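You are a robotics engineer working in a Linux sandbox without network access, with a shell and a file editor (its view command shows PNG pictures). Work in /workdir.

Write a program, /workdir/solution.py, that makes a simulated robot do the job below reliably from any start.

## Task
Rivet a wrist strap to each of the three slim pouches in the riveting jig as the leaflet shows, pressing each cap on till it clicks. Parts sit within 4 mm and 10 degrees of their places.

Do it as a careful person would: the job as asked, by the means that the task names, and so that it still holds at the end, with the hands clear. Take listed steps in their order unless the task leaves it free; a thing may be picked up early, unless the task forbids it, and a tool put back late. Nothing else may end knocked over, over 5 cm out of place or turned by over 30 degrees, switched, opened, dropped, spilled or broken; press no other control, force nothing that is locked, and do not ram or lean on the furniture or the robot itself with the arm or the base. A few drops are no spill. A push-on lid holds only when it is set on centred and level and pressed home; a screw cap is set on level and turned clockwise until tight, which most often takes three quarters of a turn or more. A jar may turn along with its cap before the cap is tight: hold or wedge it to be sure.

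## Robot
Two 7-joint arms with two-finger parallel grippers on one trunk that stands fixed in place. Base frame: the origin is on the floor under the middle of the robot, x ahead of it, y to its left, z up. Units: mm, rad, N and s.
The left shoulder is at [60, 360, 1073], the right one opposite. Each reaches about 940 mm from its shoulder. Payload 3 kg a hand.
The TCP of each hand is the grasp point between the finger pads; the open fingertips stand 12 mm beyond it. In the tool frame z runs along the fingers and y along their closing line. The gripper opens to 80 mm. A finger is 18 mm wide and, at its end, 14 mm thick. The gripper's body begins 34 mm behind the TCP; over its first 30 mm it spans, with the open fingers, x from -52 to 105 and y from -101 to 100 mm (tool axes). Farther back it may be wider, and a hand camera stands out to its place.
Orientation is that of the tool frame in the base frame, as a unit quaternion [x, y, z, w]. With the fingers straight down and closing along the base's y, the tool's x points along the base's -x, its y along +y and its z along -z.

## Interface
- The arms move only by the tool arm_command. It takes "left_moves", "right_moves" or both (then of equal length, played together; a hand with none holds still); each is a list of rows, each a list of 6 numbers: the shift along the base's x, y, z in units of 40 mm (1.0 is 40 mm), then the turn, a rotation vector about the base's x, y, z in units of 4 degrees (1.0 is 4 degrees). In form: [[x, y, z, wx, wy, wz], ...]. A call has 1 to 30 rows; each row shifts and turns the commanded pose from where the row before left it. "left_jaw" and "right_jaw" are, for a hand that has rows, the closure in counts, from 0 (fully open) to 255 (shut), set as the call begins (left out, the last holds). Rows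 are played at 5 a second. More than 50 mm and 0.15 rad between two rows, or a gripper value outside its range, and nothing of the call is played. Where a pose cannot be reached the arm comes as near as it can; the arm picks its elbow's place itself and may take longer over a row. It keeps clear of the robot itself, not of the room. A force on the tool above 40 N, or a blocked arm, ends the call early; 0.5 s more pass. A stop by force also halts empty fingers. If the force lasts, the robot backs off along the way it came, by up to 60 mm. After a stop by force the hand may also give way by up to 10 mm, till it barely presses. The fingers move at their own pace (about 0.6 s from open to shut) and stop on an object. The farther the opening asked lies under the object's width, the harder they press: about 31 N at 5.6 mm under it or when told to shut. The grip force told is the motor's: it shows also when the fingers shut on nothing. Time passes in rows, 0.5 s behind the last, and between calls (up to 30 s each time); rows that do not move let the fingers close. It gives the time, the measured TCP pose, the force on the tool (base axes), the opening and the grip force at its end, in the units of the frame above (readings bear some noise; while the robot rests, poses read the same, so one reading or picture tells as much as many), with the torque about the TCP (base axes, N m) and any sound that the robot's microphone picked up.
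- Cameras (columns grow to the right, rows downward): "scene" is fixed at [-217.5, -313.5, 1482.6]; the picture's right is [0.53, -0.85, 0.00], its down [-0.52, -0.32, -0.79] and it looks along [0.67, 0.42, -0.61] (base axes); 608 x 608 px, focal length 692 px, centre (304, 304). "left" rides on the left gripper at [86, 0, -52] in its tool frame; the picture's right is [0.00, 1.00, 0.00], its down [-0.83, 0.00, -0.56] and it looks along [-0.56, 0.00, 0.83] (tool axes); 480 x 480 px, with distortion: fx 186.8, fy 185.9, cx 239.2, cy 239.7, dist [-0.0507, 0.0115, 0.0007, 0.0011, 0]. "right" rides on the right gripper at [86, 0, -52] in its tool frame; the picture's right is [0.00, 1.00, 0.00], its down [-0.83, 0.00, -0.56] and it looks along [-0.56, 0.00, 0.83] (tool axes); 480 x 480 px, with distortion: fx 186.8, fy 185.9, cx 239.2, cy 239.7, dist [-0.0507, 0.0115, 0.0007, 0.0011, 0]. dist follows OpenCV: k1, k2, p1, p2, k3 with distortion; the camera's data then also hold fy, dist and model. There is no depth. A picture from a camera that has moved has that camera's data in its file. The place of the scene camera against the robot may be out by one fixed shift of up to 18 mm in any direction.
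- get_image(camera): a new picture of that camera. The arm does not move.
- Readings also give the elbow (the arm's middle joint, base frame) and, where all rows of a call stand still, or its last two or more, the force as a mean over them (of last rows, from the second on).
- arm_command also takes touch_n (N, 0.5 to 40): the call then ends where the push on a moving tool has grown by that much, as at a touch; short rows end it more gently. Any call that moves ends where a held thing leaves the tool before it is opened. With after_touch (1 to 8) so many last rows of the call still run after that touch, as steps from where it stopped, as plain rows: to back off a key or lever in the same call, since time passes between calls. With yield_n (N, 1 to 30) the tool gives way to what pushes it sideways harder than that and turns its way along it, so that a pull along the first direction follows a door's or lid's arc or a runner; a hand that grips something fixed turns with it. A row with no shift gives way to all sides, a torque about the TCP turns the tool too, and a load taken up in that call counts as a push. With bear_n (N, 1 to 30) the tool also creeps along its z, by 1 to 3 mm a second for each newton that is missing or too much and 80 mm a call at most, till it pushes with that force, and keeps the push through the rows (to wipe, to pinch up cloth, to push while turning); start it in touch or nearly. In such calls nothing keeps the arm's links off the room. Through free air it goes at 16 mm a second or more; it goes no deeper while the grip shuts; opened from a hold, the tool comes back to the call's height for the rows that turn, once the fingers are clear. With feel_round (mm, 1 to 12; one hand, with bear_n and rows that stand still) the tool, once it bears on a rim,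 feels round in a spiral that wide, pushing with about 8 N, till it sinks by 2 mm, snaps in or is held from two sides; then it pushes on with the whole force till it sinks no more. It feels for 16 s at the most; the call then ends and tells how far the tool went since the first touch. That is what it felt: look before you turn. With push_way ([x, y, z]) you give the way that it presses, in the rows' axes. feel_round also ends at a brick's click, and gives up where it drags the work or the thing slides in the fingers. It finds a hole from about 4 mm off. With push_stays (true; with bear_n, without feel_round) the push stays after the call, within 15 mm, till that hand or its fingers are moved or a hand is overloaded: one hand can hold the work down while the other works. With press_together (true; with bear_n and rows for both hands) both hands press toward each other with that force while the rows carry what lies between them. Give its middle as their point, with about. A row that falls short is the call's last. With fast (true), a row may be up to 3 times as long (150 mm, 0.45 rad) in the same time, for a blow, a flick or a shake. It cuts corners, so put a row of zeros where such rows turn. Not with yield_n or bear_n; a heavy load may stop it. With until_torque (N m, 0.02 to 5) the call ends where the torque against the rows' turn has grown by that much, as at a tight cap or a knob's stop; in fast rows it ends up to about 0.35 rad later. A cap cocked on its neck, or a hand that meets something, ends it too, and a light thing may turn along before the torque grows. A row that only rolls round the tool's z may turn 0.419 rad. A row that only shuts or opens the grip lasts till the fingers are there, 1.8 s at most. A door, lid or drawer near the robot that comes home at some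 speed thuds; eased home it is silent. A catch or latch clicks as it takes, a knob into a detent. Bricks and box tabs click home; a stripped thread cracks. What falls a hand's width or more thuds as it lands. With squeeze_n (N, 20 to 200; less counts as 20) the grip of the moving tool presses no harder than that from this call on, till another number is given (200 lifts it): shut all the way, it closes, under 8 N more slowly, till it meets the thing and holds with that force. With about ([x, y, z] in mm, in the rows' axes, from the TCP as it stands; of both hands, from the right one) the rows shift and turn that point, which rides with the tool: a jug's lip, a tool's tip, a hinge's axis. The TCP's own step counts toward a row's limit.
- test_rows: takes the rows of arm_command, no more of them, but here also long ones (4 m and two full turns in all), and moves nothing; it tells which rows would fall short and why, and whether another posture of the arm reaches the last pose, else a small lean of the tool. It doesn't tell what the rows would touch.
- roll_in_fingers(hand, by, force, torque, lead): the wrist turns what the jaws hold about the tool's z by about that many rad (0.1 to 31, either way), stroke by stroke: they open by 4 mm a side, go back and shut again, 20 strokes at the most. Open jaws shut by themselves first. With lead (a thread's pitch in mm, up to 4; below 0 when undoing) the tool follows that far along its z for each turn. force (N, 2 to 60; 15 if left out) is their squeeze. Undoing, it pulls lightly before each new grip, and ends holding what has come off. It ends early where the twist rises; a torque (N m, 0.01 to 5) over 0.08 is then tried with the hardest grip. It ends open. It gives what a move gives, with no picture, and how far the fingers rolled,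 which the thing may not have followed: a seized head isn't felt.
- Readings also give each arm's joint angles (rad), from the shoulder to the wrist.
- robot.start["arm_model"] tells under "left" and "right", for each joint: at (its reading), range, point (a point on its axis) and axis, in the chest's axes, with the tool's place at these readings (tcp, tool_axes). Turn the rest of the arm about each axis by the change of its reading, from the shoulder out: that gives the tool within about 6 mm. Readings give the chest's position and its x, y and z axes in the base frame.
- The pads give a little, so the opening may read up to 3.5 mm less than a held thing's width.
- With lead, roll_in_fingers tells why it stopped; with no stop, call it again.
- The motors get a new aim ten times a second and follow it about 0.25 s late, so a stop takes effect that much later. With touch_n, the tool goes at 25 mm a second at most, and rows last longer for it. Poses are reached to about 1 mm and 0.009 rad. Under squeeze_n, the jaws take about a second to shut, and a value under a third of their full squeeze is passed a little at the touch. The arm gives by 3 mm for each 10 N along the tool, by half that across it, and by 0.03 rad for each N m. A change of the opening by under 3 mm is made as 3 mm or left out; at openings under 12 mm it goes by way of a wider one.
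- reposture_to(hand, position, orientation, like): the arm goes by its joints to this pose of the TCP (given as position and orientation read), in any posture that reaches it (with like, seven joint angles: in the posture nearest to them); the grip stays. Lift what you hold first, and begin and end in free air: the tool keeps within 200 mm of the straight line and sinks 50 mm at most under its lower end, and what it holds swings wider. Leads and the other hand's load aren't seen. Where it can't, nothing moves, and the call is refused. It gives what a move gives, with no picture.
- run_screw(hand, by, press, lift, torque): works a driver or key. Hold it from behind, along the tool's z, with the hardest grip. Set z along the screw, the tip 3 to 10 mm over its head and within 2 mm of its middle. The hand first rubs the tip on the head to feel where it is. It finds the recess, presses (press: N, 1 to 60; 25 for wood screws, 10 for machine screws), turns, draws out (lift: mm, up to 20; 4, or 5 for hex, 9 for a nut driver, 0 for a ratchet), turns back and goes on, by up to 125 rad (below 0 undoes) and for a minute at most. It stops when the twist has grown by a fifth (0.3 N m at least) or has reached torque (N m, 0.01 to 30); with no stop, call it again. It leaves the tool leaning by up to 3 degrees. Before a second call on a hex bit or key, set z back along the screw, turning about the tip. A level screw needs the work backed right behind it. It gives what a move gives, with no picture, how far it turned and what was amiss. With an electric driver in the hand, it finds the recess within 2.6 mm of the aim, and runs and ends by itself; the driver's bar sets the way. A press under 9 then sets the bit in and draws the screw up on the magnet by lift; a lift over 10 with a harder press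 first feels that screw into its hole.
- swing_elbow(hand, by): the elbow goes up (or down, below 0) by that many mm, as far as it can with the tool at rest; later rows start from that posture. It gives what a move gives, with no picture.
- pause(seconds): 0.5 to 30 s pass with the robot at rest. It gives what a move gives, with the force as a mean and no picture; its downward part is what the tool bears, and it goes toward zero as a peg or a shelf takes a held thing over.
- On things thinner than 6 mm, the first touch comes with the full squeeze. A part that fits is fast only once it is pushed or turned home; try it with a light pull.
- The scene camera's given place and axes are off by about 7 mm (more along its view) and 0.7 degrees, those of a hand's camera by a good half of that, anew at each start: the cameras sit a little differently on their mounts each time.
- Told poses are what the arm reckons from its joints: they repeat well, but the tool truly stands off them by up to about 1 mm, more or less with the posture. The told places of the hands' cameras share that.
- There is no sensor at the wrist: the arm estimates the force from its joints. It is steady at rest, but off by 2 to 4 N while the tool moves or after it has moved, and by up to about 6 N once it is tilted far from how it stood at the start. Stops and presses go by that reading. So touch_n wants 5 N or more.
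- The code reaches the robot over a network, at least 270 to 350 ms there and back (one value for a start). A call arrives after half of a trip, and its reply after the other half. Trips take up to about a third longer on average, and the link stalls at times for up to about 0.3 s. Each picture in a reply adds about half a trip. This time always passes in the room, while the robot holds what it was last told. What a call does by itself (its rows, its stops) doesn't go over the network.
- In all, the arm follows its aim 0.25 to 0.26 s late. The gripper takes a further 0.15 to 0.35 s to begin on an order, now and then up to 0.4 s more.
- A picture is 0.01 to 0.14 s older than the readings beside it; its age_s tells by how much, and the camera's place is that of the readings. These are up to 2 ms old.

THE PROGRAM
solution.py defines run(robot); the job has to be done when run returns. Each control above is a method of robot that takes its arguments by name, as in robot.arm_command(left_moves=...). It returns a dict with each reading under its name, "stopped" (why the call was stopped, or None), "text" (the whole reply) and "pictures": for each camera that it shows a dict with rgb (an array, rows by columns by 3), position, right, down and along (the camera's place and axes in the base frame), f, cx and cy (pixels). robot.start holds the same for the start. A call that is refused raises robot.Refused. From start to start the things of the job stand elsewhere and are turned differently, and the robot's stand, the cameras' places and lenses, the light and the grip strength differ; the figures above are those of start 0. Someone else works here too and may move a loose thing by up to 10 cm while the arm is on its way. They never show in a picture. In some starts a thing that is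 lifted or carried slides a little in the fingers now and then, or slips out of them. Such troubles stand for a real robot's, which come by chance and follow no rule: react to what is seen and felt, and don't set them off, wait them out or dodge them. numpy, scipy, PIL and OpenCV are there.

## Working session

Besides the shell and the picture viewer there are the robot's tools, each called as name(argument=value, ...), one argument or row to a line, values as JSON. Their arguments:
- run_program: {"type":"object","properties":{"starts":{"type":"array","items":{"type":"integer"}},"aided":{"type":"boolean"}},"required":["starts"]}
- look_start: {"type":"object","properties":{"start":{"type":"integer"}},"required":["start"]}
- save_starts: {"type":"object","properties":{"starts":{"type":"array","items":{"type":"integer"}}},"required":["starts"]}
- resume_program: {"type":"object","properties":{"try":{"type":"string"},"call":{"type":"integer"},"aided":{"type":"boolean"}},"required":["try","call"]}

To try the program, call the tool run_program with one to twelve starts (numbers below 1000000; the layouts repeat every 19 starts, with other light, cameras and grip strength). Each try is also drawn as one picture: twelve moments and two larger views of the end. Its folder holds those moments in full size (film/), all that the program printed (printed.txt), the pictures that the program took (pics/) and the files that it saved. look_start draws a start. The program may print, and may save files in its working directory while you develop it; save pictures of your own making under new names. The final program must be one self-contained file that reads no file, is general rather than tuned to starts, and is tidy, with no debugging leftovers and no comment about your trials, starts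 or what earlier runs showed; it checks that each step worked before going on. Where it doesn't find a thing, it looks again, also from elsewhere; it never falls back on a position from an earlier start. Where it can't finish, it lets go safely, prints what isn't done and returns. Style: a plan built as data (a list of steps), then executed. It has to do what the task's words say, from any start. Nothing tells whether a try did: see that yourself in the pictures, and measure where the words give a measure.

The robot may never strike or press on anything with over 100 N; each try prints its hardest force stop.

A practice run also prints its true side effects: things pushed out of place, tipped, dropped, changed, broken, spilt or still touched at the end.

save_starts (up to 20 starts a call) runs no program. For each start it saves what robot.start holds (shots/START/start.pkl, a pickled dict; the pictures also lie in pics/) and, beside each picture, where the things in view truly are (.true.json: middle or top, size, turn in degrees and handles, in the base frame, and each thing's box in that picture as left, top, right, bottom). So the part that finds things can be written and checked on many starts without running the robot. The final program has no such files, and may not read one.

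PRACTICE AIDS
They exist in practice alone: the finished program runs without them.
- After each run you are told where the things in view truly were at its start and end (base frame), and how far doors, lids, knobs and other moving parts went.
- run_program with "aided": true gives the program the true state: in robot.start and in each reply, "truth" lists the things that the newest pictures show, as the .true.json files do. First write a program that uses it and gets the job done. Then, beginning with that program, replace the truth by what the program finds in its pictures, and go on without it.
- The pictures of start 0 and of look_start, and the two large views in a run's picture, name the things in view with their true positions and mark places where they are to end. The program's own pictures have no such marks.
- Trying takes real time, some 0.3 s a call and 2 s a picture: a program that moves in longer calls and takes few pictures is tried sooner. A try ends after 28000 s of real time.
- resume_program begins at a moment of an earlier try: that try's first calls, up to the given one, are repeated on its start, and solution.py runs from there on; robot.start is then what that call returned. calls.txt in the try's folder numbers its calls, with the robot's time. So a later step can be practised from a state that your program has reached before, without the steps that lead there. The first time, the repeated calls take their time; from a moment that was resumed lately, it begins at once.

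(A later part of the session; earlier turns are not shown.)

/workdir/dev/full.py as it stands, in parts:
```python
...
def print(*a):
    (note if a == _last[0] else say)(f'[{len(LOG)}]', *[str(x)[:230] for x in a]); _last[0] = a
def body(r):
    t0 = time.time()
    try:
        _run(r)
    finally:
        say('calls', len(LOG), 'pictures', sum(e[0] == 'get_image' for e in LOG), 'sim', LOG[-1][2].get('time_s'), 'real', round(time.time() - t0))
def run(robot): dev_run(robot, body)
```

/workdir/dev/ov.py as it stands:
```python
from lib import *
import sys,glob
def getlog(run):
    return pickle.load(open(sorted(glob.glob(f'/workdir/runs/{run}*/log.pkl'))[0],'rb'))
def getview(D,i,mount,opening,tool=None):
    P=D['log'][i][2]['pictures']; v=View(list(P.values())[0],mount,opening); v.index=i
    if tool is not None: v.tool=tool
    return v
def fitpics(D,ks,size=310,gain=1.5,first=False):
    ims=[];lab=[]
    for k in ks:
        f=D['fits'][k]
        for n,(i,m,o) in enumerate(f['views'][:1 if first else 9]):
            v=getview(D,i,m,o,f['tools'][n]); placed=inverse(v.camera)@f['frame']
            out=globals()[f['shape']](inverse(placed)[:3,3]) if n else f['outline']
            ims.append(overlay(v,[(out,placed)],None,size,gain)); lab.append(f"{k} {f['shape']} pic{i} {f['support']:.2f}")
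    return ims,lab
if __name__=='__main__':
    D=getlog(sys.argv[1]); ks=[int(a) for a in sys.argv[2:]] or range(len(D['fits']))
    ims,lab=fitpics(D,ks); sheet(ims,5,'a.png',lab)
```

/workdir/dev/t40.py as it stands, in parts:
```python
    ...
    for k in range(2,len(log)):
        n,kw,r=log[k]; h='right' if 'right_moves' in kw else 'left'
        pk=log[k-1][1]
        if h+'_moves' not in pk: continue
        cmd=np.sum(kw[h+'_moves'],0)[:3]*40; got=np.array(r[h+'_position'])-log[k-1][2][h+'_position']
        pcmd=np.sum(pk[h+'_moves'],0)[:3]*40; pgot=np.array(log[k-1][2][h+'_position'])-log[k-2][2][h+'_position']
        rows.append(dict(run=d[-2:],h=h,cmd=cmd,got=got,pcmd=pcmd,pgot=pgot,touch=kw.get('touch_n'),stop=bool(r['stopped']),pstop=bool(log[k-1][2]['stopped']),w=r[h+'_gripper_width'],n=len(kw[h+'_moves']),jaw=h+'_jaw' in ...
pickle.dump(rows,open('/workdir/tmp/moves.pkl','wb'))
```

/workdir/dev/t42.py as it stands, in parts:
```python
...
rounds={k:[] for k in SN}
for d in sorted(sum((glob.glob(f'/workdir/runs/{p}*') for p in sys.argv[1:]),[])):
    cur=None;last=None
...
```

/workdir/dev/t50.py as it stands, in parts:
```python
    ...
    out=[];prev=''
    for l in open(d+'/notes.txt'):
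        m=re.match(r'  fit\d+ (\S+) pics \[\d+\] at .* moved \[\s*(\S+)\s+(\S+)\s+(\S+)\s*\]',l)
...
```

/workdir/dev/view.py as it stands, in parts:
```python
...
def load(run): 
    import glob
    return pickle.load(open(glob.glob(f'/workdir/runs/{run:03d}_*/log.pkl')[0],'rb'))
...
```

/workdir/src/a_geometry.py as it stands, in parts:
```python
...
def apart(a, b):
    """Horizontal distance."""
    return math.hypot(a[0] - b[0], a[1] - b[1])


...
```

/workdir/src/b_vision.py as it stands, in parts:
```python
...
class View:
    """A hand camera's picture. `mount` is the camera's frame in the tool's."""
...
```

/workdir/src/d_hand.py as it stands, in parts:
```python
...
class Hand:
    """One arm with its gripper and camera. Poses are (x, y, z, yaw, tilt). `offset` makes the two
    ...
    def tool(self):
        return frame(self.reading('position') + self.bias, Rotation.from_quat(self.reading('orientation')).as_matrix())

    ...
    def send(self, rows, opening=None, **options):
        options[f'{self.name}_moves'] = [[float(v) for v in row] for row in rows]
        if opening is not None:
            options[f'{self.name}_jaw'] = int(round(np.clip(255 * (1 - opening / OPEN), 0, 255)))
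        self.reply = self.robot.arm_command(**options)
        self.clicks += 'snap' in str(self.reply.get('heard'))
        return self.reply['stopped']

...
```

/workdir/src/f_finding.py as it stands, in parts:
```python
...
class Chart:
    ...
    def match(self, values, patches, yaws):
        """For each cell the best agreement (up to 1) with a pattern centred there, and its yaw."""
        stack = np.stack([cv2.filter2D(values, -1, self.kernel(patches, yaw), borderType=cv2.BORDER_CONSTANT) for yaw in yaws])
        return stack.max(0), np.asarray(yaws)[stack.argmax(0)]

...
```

```bash
cd /workdir/dev; cat view.py | head -40; cat > mkdrops.py <<'E'
# events: after each slip, the pictures that followed (with hands' calibration), the room and the truth
from ov import *
import glob,re,os
os.makedirs('/workdir/tmp/drops',exist_ok=True)
for d in sorted(sum((glob.glob(f'/workdir/runs/{p}*') for p in sys.argv[1:]),[])):
    D=pickle.load(open(d+'/log.pkl','rb')); L=D['log']
    ev=sorted({(int(m[1]),m[2]) for l in open(d+'/notes.txt') for m in [re.match(r'\[(\d+)\] INJECTED (\w+)',l) or re.match(r'\[(\d+)\].*the (\w+) slipped out',l)] if m})
    ev=[e for k,e in enumerate(ev) if not (k and e[0]-ev[k-1][0]<4)]
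    fake=type('R',(),{'start':L[0][2]})(); hands={n:Hand(fake,n) for n in ('left','right')}
    for call,kind in ev:
        R=[r for r in D['rooms'] if r['call']<=call+2][-1]
        for h,(pose,m,off,bias) in zip(hands.values(),R['hands']): h.mount,h.offset=m,off
        mv=[e for e in L[:call] if e[0]=='arm_command'][-1]; name='right' if 'right_moves' in mv[1] else 'left'; at=np.array(mv[2][name+'_position'])
        pics=[];truth=None
        for i in range(call,min(call+60,len(L))):
            n,kw,r=L[i]
            if n=='arm_command': last=r
            if n=='arm_command' and kw.get('touch_n')==8: break
            if n=='get_image' and len(pics)<10:
                h=hands[kw['camera']]; p=r['pictures'][h.name]; v=View(p,h.mount,last[h.name+'_gripper_width']); v.tool[:3,3]+=h.offset-h.setback*np.array(p['along'])
                pics.append((p,h.mount,v.opening,v.tool))
                if len(pics)<=4:
                    c=[t for t in r['truth'] if kind in t['name'] and 'size' in t]
                    truth=(truth or [])+[t for t in c if all(np.linalg.norm(np.subtract(t['centre'],u['centre']))>3 for u in truth or [])]
        pickle.dump(dict(kind=kind,at=at,pics=pics,truth=truth,room=R,hand=name,start=L[0][2]),open(f'/workdir/tmp/drops/{kind}_{d.split("start")[1]}_{call}.pkl','wb'))
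        print(d[-2:],call,kind,at,len(pics),[(t['centre'],t['tilt']) for t in sorted(truth or [],key=lambda t:apart(t['centre'],at))[:2]])
E
python mkdrops.py 027
```

```text
import pickle, sys, numpy as np
from PIL import Image, ImageDraw
def load(run): 
    import glob
    return pickle.load(open(glob.glob(f'/workdir/runs/{run:03d}_*/log.pkl')[0],'rb'))
def pic(L,i):
    return list(L[i]['pictures'].values())[0]
def sheet(ims, cols, out, labels=None):
    ims=[Image.fromarray(i) if isinstance(i,np.ndarray) else i for i in ims]
    w=max(i.size[0] for i in ims); h=max(i.size[1] for i in ims)
    W=Image.new('RGB',(w*cols,h*((len(ims)+cols-1)//cols)))
    d=ImageDraw.Draw(W)
    for k,i in enumerate(ims):
        W.paste(i,((k%cols)*w,(k//cols)*h))
        if labels: d.text(((k%cols)*w+3,(k//cols)*h+3),str(labels[k]),fill=(255,255,0))
    W.save('/workdir/tmp/'+out)
def crop(rgb,box,s,gain=1.):
    im=Image.fromarray(np.clip(rgb*gain,0,255).astype(np.uint8)).crop(box)
    return im.resize((int(im.size[0]*s),int(im.size[1]*s)),Image.BICUBIC)
def grid(rgb,box,s,gain=1.,step=5,marks=None,lines=None):
    im=crop(rgb,box,s,gain); d=ImageDraw.Draw(im)
    f=lambda u,v:((u+.5-box[0])*s,(v+.5-box[1])*s)
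    if step:
        for u in range((box[0]//step+1)*step,box[2],step):
            x=f(u,0)[0]; d.line([(x,0),(x,6)],fill=(255,255,0))
            if u%(2*step)==0: d.text((x-8,8),str(u),fill=(255,255,0))
        for v in range((box[1]//step+1)*step,box[3],step):
            y=f(0,v)[1]; d.line([(0,y),(6,y)],fill=(255,255,0))
            if v%(2*step)==0: d.text((8,y-5),str(v),fill=(255,255,0))
    for m in (marks if marks is not None else []):
        x,y=f(*m[:2]); d.ellipse([x-1,y-1,x+1,y+1],fill=(255,0,0) if len(m)<3 else m[2])
    for l in (lines or []):
        d.line([f(*p) for p in l],fill=(0,255,0))
    return im
81 177 pouch [476.4 378.1 795.1] 6 [([498.0, 430.0, 751.0], 0), ([483.0, 220.0, 761.0], 0)]
81 197 pouch [472.8 119.1 800.2] 1 [([482.0, 126.0, 783.0], 0), ([483.0, 125.0, 761.0], 0)]
81 223 tab [ 429.9 -122.6  813.3] 9 [([415.0, -168.0, 752.0], 1), ([410.0, -250.0, 763.0], 0)]
81 250 tab [419.3  94.7 813.2] 10 [([398.0, 56.0, 779.0], 16), ([398.0, 210.0, 765.0], 0)]
82 178 pouch [526.7 179.4 795. ] 2 [([532.0, 175.0, 761.0], 0), ([533.0, 270.0, 761.0], 0)]
82 195 pouch [542.   81.8 795. ] 10 [([549.0, 81.0, 761.0], 0), ([532.0, 175.0, 761.0], 0)]
82 270 tab [504.5 -90.4 812.6] 10 [([490.0, -91.0, 763.0], 0), ([484.0, -140.0, 763.0], 0)]
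82 388 tab [468.4 240.2 796.7] 10 [([448.0, 240.0, 764.0], 5), ([490.0, -91.0, 763.0], 0)]
82 504 tab [481.   84.2 814.3] 10 [([466.0, 41.0, 753.0], 1), ([448.0, 240.0, 764.0], 5)]
83 124 pouch [510.1 225.  794.8] 6 [([513.0, 256.0, 751.0], 0), ([533.0, 170.0, 761.0], 0)]
83 143 pouch [475.8 319.1 795.9] 6 [([467.0, 351.0, 751.0], 0), ([514.0, 248.0, 751.0], 0)]
83 265 tab [489.8 -29.5 813.9] 10 [([475.0, -69.0, 753.0], 2), ([489.0, -269.0, 763.0], 0)]
83 390 tab [470.1  64.1 792.3] 10 [([447.0, 49.0, 764.0], 4), ([446.0, 160.0, 765.0], 0)]
83 739 cap [487.1  45.9 797.3] 7 [([491.0, 17.0, 754.0], 0), ([607.0, -273.0, 763.0], 0)]
83 764 cap [482.3  88.8 795.6] 10 [([484.0, 54.0, 769.0], 23), ([607.0, -273.0, 763.0], 0)]
84 113 pouch [491.2 271.  794.1] 10 [([499.0, 272.0, 761.0], 0), ([497.0, 509.0, 751.0], 0)]
84 162 pouch [458.3 357.  795.2] 10 [([445.0, 377.0, 753.0], 5), ([501.0, 265.0, 761.0], 0)]
84 294 cap [472.7 -33.6 795.7] 7 [([494.0, -82.0, 753.0], 0), ([521.0, -188.0, 763.0], 0)]
84 315 cap [424.8  69.1 799.1] 7 [([435.0, 64.0, 769.0], 144), ([420.0, 165.0, 770.0], 0)]
85 138 post [612.4 -92.  795.8] 5 [([625.0, -134.0, 756.0], 0), ([570.0, 115.0, 764.0], 0)]
85 207 pouch [575.  347.4 794.3] 6 [([559.0, 402.0, 751.0], 0), ([633.0, 220.0, 761.0], 0)]
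85 240 pouch [646.7 366.2 794.6] 6 [([673.0, 394.0, 751.0], 0), ([633.0, 220.0, 761.0], 0)]
85 287 tab [ 524.9 -163.2  814.3] 10 [([504.0, -162.0, 763.0], 0), ([497.0, -211.0, 763.0], 0)]
85 394 tab [536.7 -97.5 813.2] 10 [([515.0, -129.0, 752.0], 2), ([504.0, -162.0, 763.0], 0)]
86 180 pouch [564.6 330.4 796.3] 6 [([582.0, 378.0, 751.0], 0), ([583.0, 270.0, 761.0], 0)]
86 213 tab [556.9  48.1 815.5] 10 [([545.0, 6.0, 748.0], 14), ([560.0, -168.0, 763.0], 0)]
86 338 tab [519.3 165.  790.9] 10 [([499.0, 159.0, 772.0], 4), ([497.0, 260.0, 765.0], 0)]
```

```bash
cd /workdir; ls; wc -l src/*.py; cat dev/mk.sh; ls tmp/drops; cat src/a_geometry.py src/b_vision.py
```

```text
__pycache__
dev
pics
runs
shots
solution.py
src
start0
tmp
   92 src/a_geometry.py
  261 src/b_vision.py
  143 src/c_shapes.py
  173 src/d_hand.py
  223 src/e_room.py
  202 src/f_finding.py
  131 src/g_grips.py
  431 src/h_job.py
   55 src/y_plan.py
 1711 total
#!/bin/bash
cd /workdir; cat src/[a-y]_*.py dev/rec.py "$@" > solution.py; python -m py_compile solution.py && wc -l solution.py
cap_83_739.pkl
cap_83_764.pkl
cap_84_294.pkl
cap_84_315.pkl
post_85_138.pkl
pouch_81_177.pkl
pouch_81_197.pkl
pouch_82_178.pkl
pouch_82_195.pkl
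pouch_83_124.pkl
pouch_83_143.pkl
pouch_84_113.pkl
pouch_84_162.pkl
pouch_85_207.pkl
pouch_85_240.pkl
pouch_86_180.pkl
tab_81_223.pkl
tab_81_250.pkl
tab_82_270.pkl
tab_82_388.pkl
tab_82_504.pkl
tab_83_265.pkl
tab_83_390.pkl
tab_85_287.pkl
tab_85_394.pkl
tab_86_213.pkl
tab_86_338.pkl
"""Rivet a wrist strap to each of three pouches in the riveting jig.

The leaflet's order is kept: posts into the anvils, pouches over the posts,
strap tabs over the posts, caps pressed on. Every part is found and measured
by fitting its outline to the hand cameras' pictures. Lengths are in mm and
angles in degrees.
"""
import copy
import itertools
import math
from collections import Counter, namedtuple

import cv2
import numpy as np
from scipy.spatial.transform import Rotation


# ---------------------------------------------------------------- geometry

def frame(position=(0, 0, 0), axes=None):
    result = np.eye(4)
    result[:3, 3] = position
    if axes is not None:
        result[:3, :3] = axes
    return result


def turn(*vector):
    """Rotation matrix of a rotation vector."""
    return cv2.Rodrigues(np.radians(np.array(vector, float)))[0]


def level(x, y, z, yaw=0.0):
    return frame((x, y, z), turn(0, 0, yaw))


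def nudge(six):
    """Frame of a small shift and rotation vector."""
    return frame(six[:3], turn(*six[3:6]))


def inverse(f):
    return frame(-f[:3, :3].T @ f[:3, 3], f[:3, :3].T)


def apply(f, points):
    return np.asarray(points, float) @ f[:3, :3].T + f[:3, 3]


def unit(v):
    return v / np.maximum(np.linalg.norm(v, axis=-1, keepdims=True), 1e-9)


def wrap(angle):
    return (angle + 180.0) % 360.0 - 180.0


def heading(v):
    return math.degrees(math.atan2(v[1], v[0]))


def yaw_of(f):
    return heading(f[:3, 0])


def lean_of(f):
    """Angle of the frame's z axis from the vertical."""
    return math.degrees(math.acos(np.clip(f[2, 2], -1, 1)))


def apart(a, b):
    """Horizontal distance."""
    return math.hypot(a[0] - b[0], a[1] - b[1])


def span(low, high, step):
    return np.linspace(low, high, int(round((high - low) / step)) + 1)


def corners(low, high):
    return np.array(list(itertools.product(*zip(low, high))), float)


FINGERS_DOWN = np.diag([-1.0, 1.0, -1.0])


def tool_frame(pose):
    """Frame of a pose (x, y, z, yaw, tilt). At yaw 0 the camera is on the
    robot's side of the hand; a positive tilt raises the camera."""
    return frame(pose[:3], turn(0, 0, pose[3]) @ FINGERS_DOWN @ turn(0, pose[4], 0))


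# ---------------------------------------------------------------- pictures

NOMINAL_MOUNT = frame((86.3, 0, -52.0), turn(0, -34.2, 0) @ turn(0, 0, 90))
FINGERTIP = 12.0
FINGER_HULLS = (
    [(x, y, z) for y in (-0.3, 14.6) for x, z in ((9.3, 9.9), (4, 12.3), (-6, 12.3), (-9.3, 8), (-9.3, -6), (9.3, -6))],
    [(x, y, z) for x in (-10.5, 10.5) for y, z in ((7.5, -5), (17, -5), (14, -40), (34, -28))],
)
HAND_BODY = (11.0, 0.0, -34.0)
BLUR = 1.1


class View:
    """A hand camera's picture. `mount` is the camera's frame in the tool's."""

    def __init__(self, picture, mount, opening):
        u, _, vt = np.linalg.svd(np.stack([picture['right'], picture['down'], picture['along']], 1))
        self.tool = frame(picture['position'], u @ vt) @ inverse(NOMINAL_MOUNT)
        self.mount = mount
        self.opening = opening
        self.focal = np.array([picture['f'], picture.get('fy', picture['f'])], float)
        self.centre = np.array([picture['cx'], picture['cy']], float)
        self.dist = [float(d) for d in picture.get('dist', np.zeros(5))]
        self.rgb = np.asarray(picture['rgb'], np.float32)
        self.smooth, self.blurred = (cv2.GaussianBlur(self.rgb, (0, 0), blur) for blur in (0.7, BLUR))
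        self.hidden = self.gripper_mask()

    @property
    def camera(self):
        return self.tool @ self.mount

    def pixels(self, points):
        """Where points in the camera's frame show."""
        depth = np.maximum(points[..., 2], 1.0)
        x, y = np.clip(points[..., 0] / depth, -3, 3), np.clip(points[..., 1] / depth, -3, 3)
        k1, k2, p1, p2, k3 = self.dist
        r = x * x + y * y
        gain = 1 + r * (k1 + r * (k2 + r * k3))
        bent = np.stack([x * gain + 2 * p1 * x * y + p2 * (r + 2 * x * x),
                         y * gain + 2 * p2 * x * y + p1 * (r + 2 * y * y)], -1)
        return bent * self.focal + self.centre

    def project(self, points):
        return self.pixels(apply(inverse(self.camera), points))

    def cover(self, hulls):
        """Mask of the pixels that these convex things take up."""
        mask = np.zeros(self.rgb.shape[:2], np.uint8)
        for hull in hulls:
            seen = apply(inverse(self.camera), hull)
            if (np.hypot(seen[:, 0], seen[:, 1]) < 2.5 * seen[:, 2]).all():
                cv2.fillConvexPoly(mask, cv2.convexHull(np.round(self.pixels(seen) * 8).astype(np.int32)), 1, shift=3)
        return cv2.dilate(mask, np.ones((3, 3), np.uint8))

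    def gripper_mask(self):
        mask = self.cover(apply(self.tool, (np.array(hull) + (0, self.opening / 2, 0)) * (1, side, 1))
                          for hull in FINGER_HULLS for side in (1, -1))
        mask[int(self.project(apply(self.tool, HAND_BODY))[1]) - 7:] = 1
        return mask

    def without(self, solid):
        """The same view with the boxes of a solid left out of it."""
        view = copy.copy(self)
        view.hidden = self.hidden | self.cover(apply(middle, corners(-half, half)) for middle, half in solid)
        return view

    def shows(self, uv, past_gripper=True):
        rows, columns = self.hidden.shape
        inside = (uv[..., 0] > 3) & (uv[..., 0] < columns - 4) & (uv[..., 1] > 3) & (uv[..., 1] < rows - 4)
        if not past_gripper:
            return inside
        u = np.clip(np.round(uv[..., 0]), 0, columns - 1).astype(int)
        v = np.clip(np.round(uv[..., 1]), 0, rows - 1).astype(int)
        return inside & (self.hidden[v, u] == 0)


def sample(image, uv, method=cv2.INTER_LINEAR):
    uv = uv.astype(np.float32)
    return cv2.remap(image, uv[..., 0], uv[..., 1], method, borderMode=cv2.BORDER_REPLICATE)


# ---------------------------------------------------------------- outlines
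# An outline is an array with a row for each point on a thing's edges: the
# point, the edge's direction and the kind of step in colour. Seen from the
# camera, the thing lies to the left of the direction.

DARKER, ANY, BRIGHTER = -1, 0, 1


def line(a, b, kind, step=1.5):
    a, b = np.array(a, float), np.array(b, float)
    count = max(1, int(round(np.linalg.norm(b - a) / step)))
    points = a + (np.arange(count)[:, None] + 0.5) / count * (b - a)
    return np.c_[points, np.tile(unit(b - a), (count, 1)), np.full(count, kind)]


def polyline(points, z, kind, step=1.5):
    return np.vstack([line((*a, z), (*b, z), kind, step) for a, b in zip(points, points[1:])])


def circle(centre, radius, kind, count=32):
    angle = (np.arange(count) + 0.5) * 2 * np.pi / count
    out = np.c_[np.cos(angle), np.sin(angle), np.zeros(count)]
    return np.c_[np.array(centre) + radius * out, -out[:, 1], out[:, 0], out[:, 2], np.full(count, kind)]


def facing(outline, eye):
    """For level edges: the cosine between the way out of the thing and the way to the eye."""
    out = np.c_[outline[:, 4], -outline[:, 3], np.zeros(len(outline))]
    return (out * unit(eye - outline[:, :3])).sum(1)


def mirrored(outline):
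    return np.vstack([outline, outline * (1, -1, 1, -1, 1, -1, 1)])


def finger_outline(opening):
    one = np.vstack([
        line((9, 9.45, -4.5), (9, 9.45, 7.5), DARKER, 0.8),
        line((9, 14.3, -4.5), (9, 14.3, 7.0), BRIGHTER, 1.2),
        line((9, 8.0, 9.7), (9, 2.0, 9.7), DARKER, 0.6),
        line((-7, 8.0, -6.05), (7, 8.0, -6.05), DARKER, 1.2),
        line((-9, 1.2, -5.5), (-9, 7.0, -5.5), DARKER, 0.6),
    ])
    one[:, 1] += opening / 2
    return mirrored(one)


# ---------------------------------------------------------------- fitting

Sight = namedtuple('Sight', 'view shape place past_gripper', defaults=(True,))
Sight.__doc__ = """One thing in one picture. place(x) gives the thing's frame in the camera's
for the unknowns x; shape(eye) gives its outline as seen from a point in its own frame."""
Fit = namedtuple('Fit', 'x support')


def trace(view, outline, placed):
    """Pixels of the outline and their outward normals, for one frame or a stack of frames."""
    axes = np.swapaxes(placed[..., :3, :3], -1, -2)
    points = outline[:, :3] @ axes + placed[..., None, :3, 3]
    uv = view.pixels(points)
    along = unit(view.pixels(points + 0.2 * outline[:, 3:6] @ axes) - uv)
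    return uv, np.stack([-along[..., 1], along[..., 0]], -1)


def contrast(inside, outside, kind):
    """Strength of the step between two colours, against their brightness."""
    step = inside - outside
    light = step.mean(-1)
    tint = np.linalg.norm(step - light[..., None], axis=-1)
    return np.where(kind == ANY, np.hypot(light, 1.5 * tint), light * kind)


def find_edges(view, uv, normals, kind, reach):
    """For each point the offset along its normal to the best edge, and the edge's strength."""
    offsets = span(-reach - 0.75, reach + 0.75, 0.25)
    profile = sample(view.smooth, uv[:, None] + offsets[:, None] * normals[:, None], cv2.INTER_CUBIC)
    steps = contrast(profile[:, :-4], profile[:, 4:], kind[:, None])
    offsets = offsets[2:-2]
    middle = steps[:, 1:-1]
    peaks = np.where((middle >= steps[:, :-2]) & (middle >= steps[:, 2:]), middle, 0)
    best = (peaks * np.exp(-0.7 * (offsets[1:-1] / reach) ** 2)).argmax(1)
    rows = np.arange(len(uv))
    a, b, c = (steps[rows, best + k] for k in range(3))
    fine = np.clip(0.5 * (a - c) / np.minimum(a - 2 * b + c, -1e-6), -1, 1)
    strength = np.maximum(peaks[rows, best], 0) / (profile.mean((1, 2)) + 20)
    return offsets[best + 1] + 0.25 * fine, strength


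def fit(sights, start, spread, reaches=(4, 3, 2, 1.5, 1.5)):
    """Move the unknowns till the outlines lie on the pictures' edges. `spread` is how far each
    may be off its start. Also gives for each sight the share of its outline that met an edge."""
    start, spread = np.array(start, float), np.array(spread, float)
    x = start.copy()
    support = []
    for reach in reaches:
        found = []
        for sight in sights:
            placed = sight.place(x)
            outline = sight.shape(inverse(placed)[:3, 3])
            uv, normals = trace(sight.view, outline, placed)
            keep = sight.view.shows(uv, sight.past_gripper)
            if keep.sum() < 6:
                found.append(None)
                continue
            outline, uv, normals = outline[keep], uv[keep], normals[keep]
            offset, strength = find_edges(sight.view, uv, normals, outline[:, 6], reach)
            found.append((outline[:, :3], uv + offset[:, None] * normals, normals, np.clip(strength / 0.05, 0, 1) ** 2,
                          max(keep.sum(), 0.35 * len(keep))))
        live = [(sight, f) for sight, f in zip(sights, found) if f]
        if not live:
            return Fit(x, [0.0] * len(sights))

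        def misses(values):
            return [((s.view.pixels(apply(s.place(values), f[0])) - f[1]) * f[2]).sum(1) for s, f in live]

        miss = np.concatenate(misses(x))
        slope = np.stack([np.concatenate(misses(x + 0.02 * e)) - miss for e in np.eye(len(x))], 1) / 0.02
        trust = np.concatenate([f[3] for _, f in live])
        change = np.zeros(len(x))
        for scale in (reach / 2, reach / 3, reach / 4, reach / 4):
            weight = trust / (1 + ((miss + slope @ change) / scale) ** 2) / 0.5 ** 2
            change = -np.linalg.solve(slope.T @ (weight[:, None] * slope) + np.diag(spread ** -2),
                                      slope.T @ (weight * miss) + (x - start) / spread ** 2)
        x = x + change
        shares = iter(float(f[3] @ (np.abs(m) < 0.7) / f[4]) for m, (_, f) in zip(misses(x), live))
        support = [next(shares) if f else 0.0 for f in found]
    return Fit(x, support)


def scores(view, outline, placed, past_gripper=True):
    """How well the outline lies on edges, from 0 to 1, for each of a stack of frames."""
    result = []
    for first in range(0, len(placed), 2000):
        uv, normals = trace(view, outline, placed[first:first + 2000])
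        inside, outside = sample(view.blurred, uv - BLUR * normals), sample(view.blurred, uv + BLUR * normals)
        step = contrast(inside, outside, outline[:, 6]) / ((inside + outside).mean(-1) / 2 + 20)
        seen = view.shows(uv, past_gripper)
        result.append((np.tanh(step / 0.12) * seen).sum(1) / np.maximum(seen.sum(1), 0.5 * len(outline)))
    return np.concatenate(result)


def shifted(base, shifts):
    """A stack of frames: `base` moved by each shift along the outer axes."""
    stack = np.tile(base, (len(shifts), 1, 1))
    stack[:, :3, 3] += shifts
    return stack


def grid(*ranges):
    return np.array(list(itertools.product(*ranges)), float)


def locate_fingers(view):
    """The camera's frame in the tool's, from the fingers in one picture."""
    outline = finger_outline(view.opening)
    shifts = grid(span(-9.1, 9.1, 0.7), span(-9.1, 9.1, 0.7), span(-13, 19, 1.0))
    placed = shifted(inverse(NOMINAL_MOUNT), -shifts)
    shift = shifts[scores(view, outline, placed, past_gripper=False).argmax()]
    sight = Sight(view, lambda eye: outline, lambda x: inverse(NOMINAL_MOUNT @ nudge(x)), False)
    return fit([sight], (*shift, 0, 0, 0), (3, 3, 3, 0.3, 0.3, 0.3), (2.5, 2, 1.5, 1.5))


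Found = namedtuple('Found', 'frame support')
FIXED = 1e-3
FLAT = (1.5, 1.5, FIXED, FIXED, FIXED, FIXED)
FLAT_TURNING = (1.5, 1.5, FIXED, FIXED, FIXED, 3)


def locate(views, shape, guess, spread, search=0.0, reaches=(3, 2, 1.5, 1.5)):
    """A thing's frame from its outline, starting at a guess that may be `search` off sideways.
    `spread` says how freely it shifts along and turns about its own axes."""
    if search:
        steps = span(-search, search, max(0.75, search / 10))
        stack = shifted(guess, grid(steps, steps, [0]))
        total = sum(scores(view, shape(apply(inverse(guess), view.camera[:3, 3])), inverse(view.camera) @ stack)
                    for view in views)
        guess = stack[total.argmax()]
    sights = [Sight(view, shape, lambda x, seen=inverse(view.camera) @ guess: seen @ nudge(x)) for view in views]
    result = fit(sights, np.zeros(6), spread, reaches)
    return Found(guess @ nudge(result.x), float(np.mean(result.support)))
```

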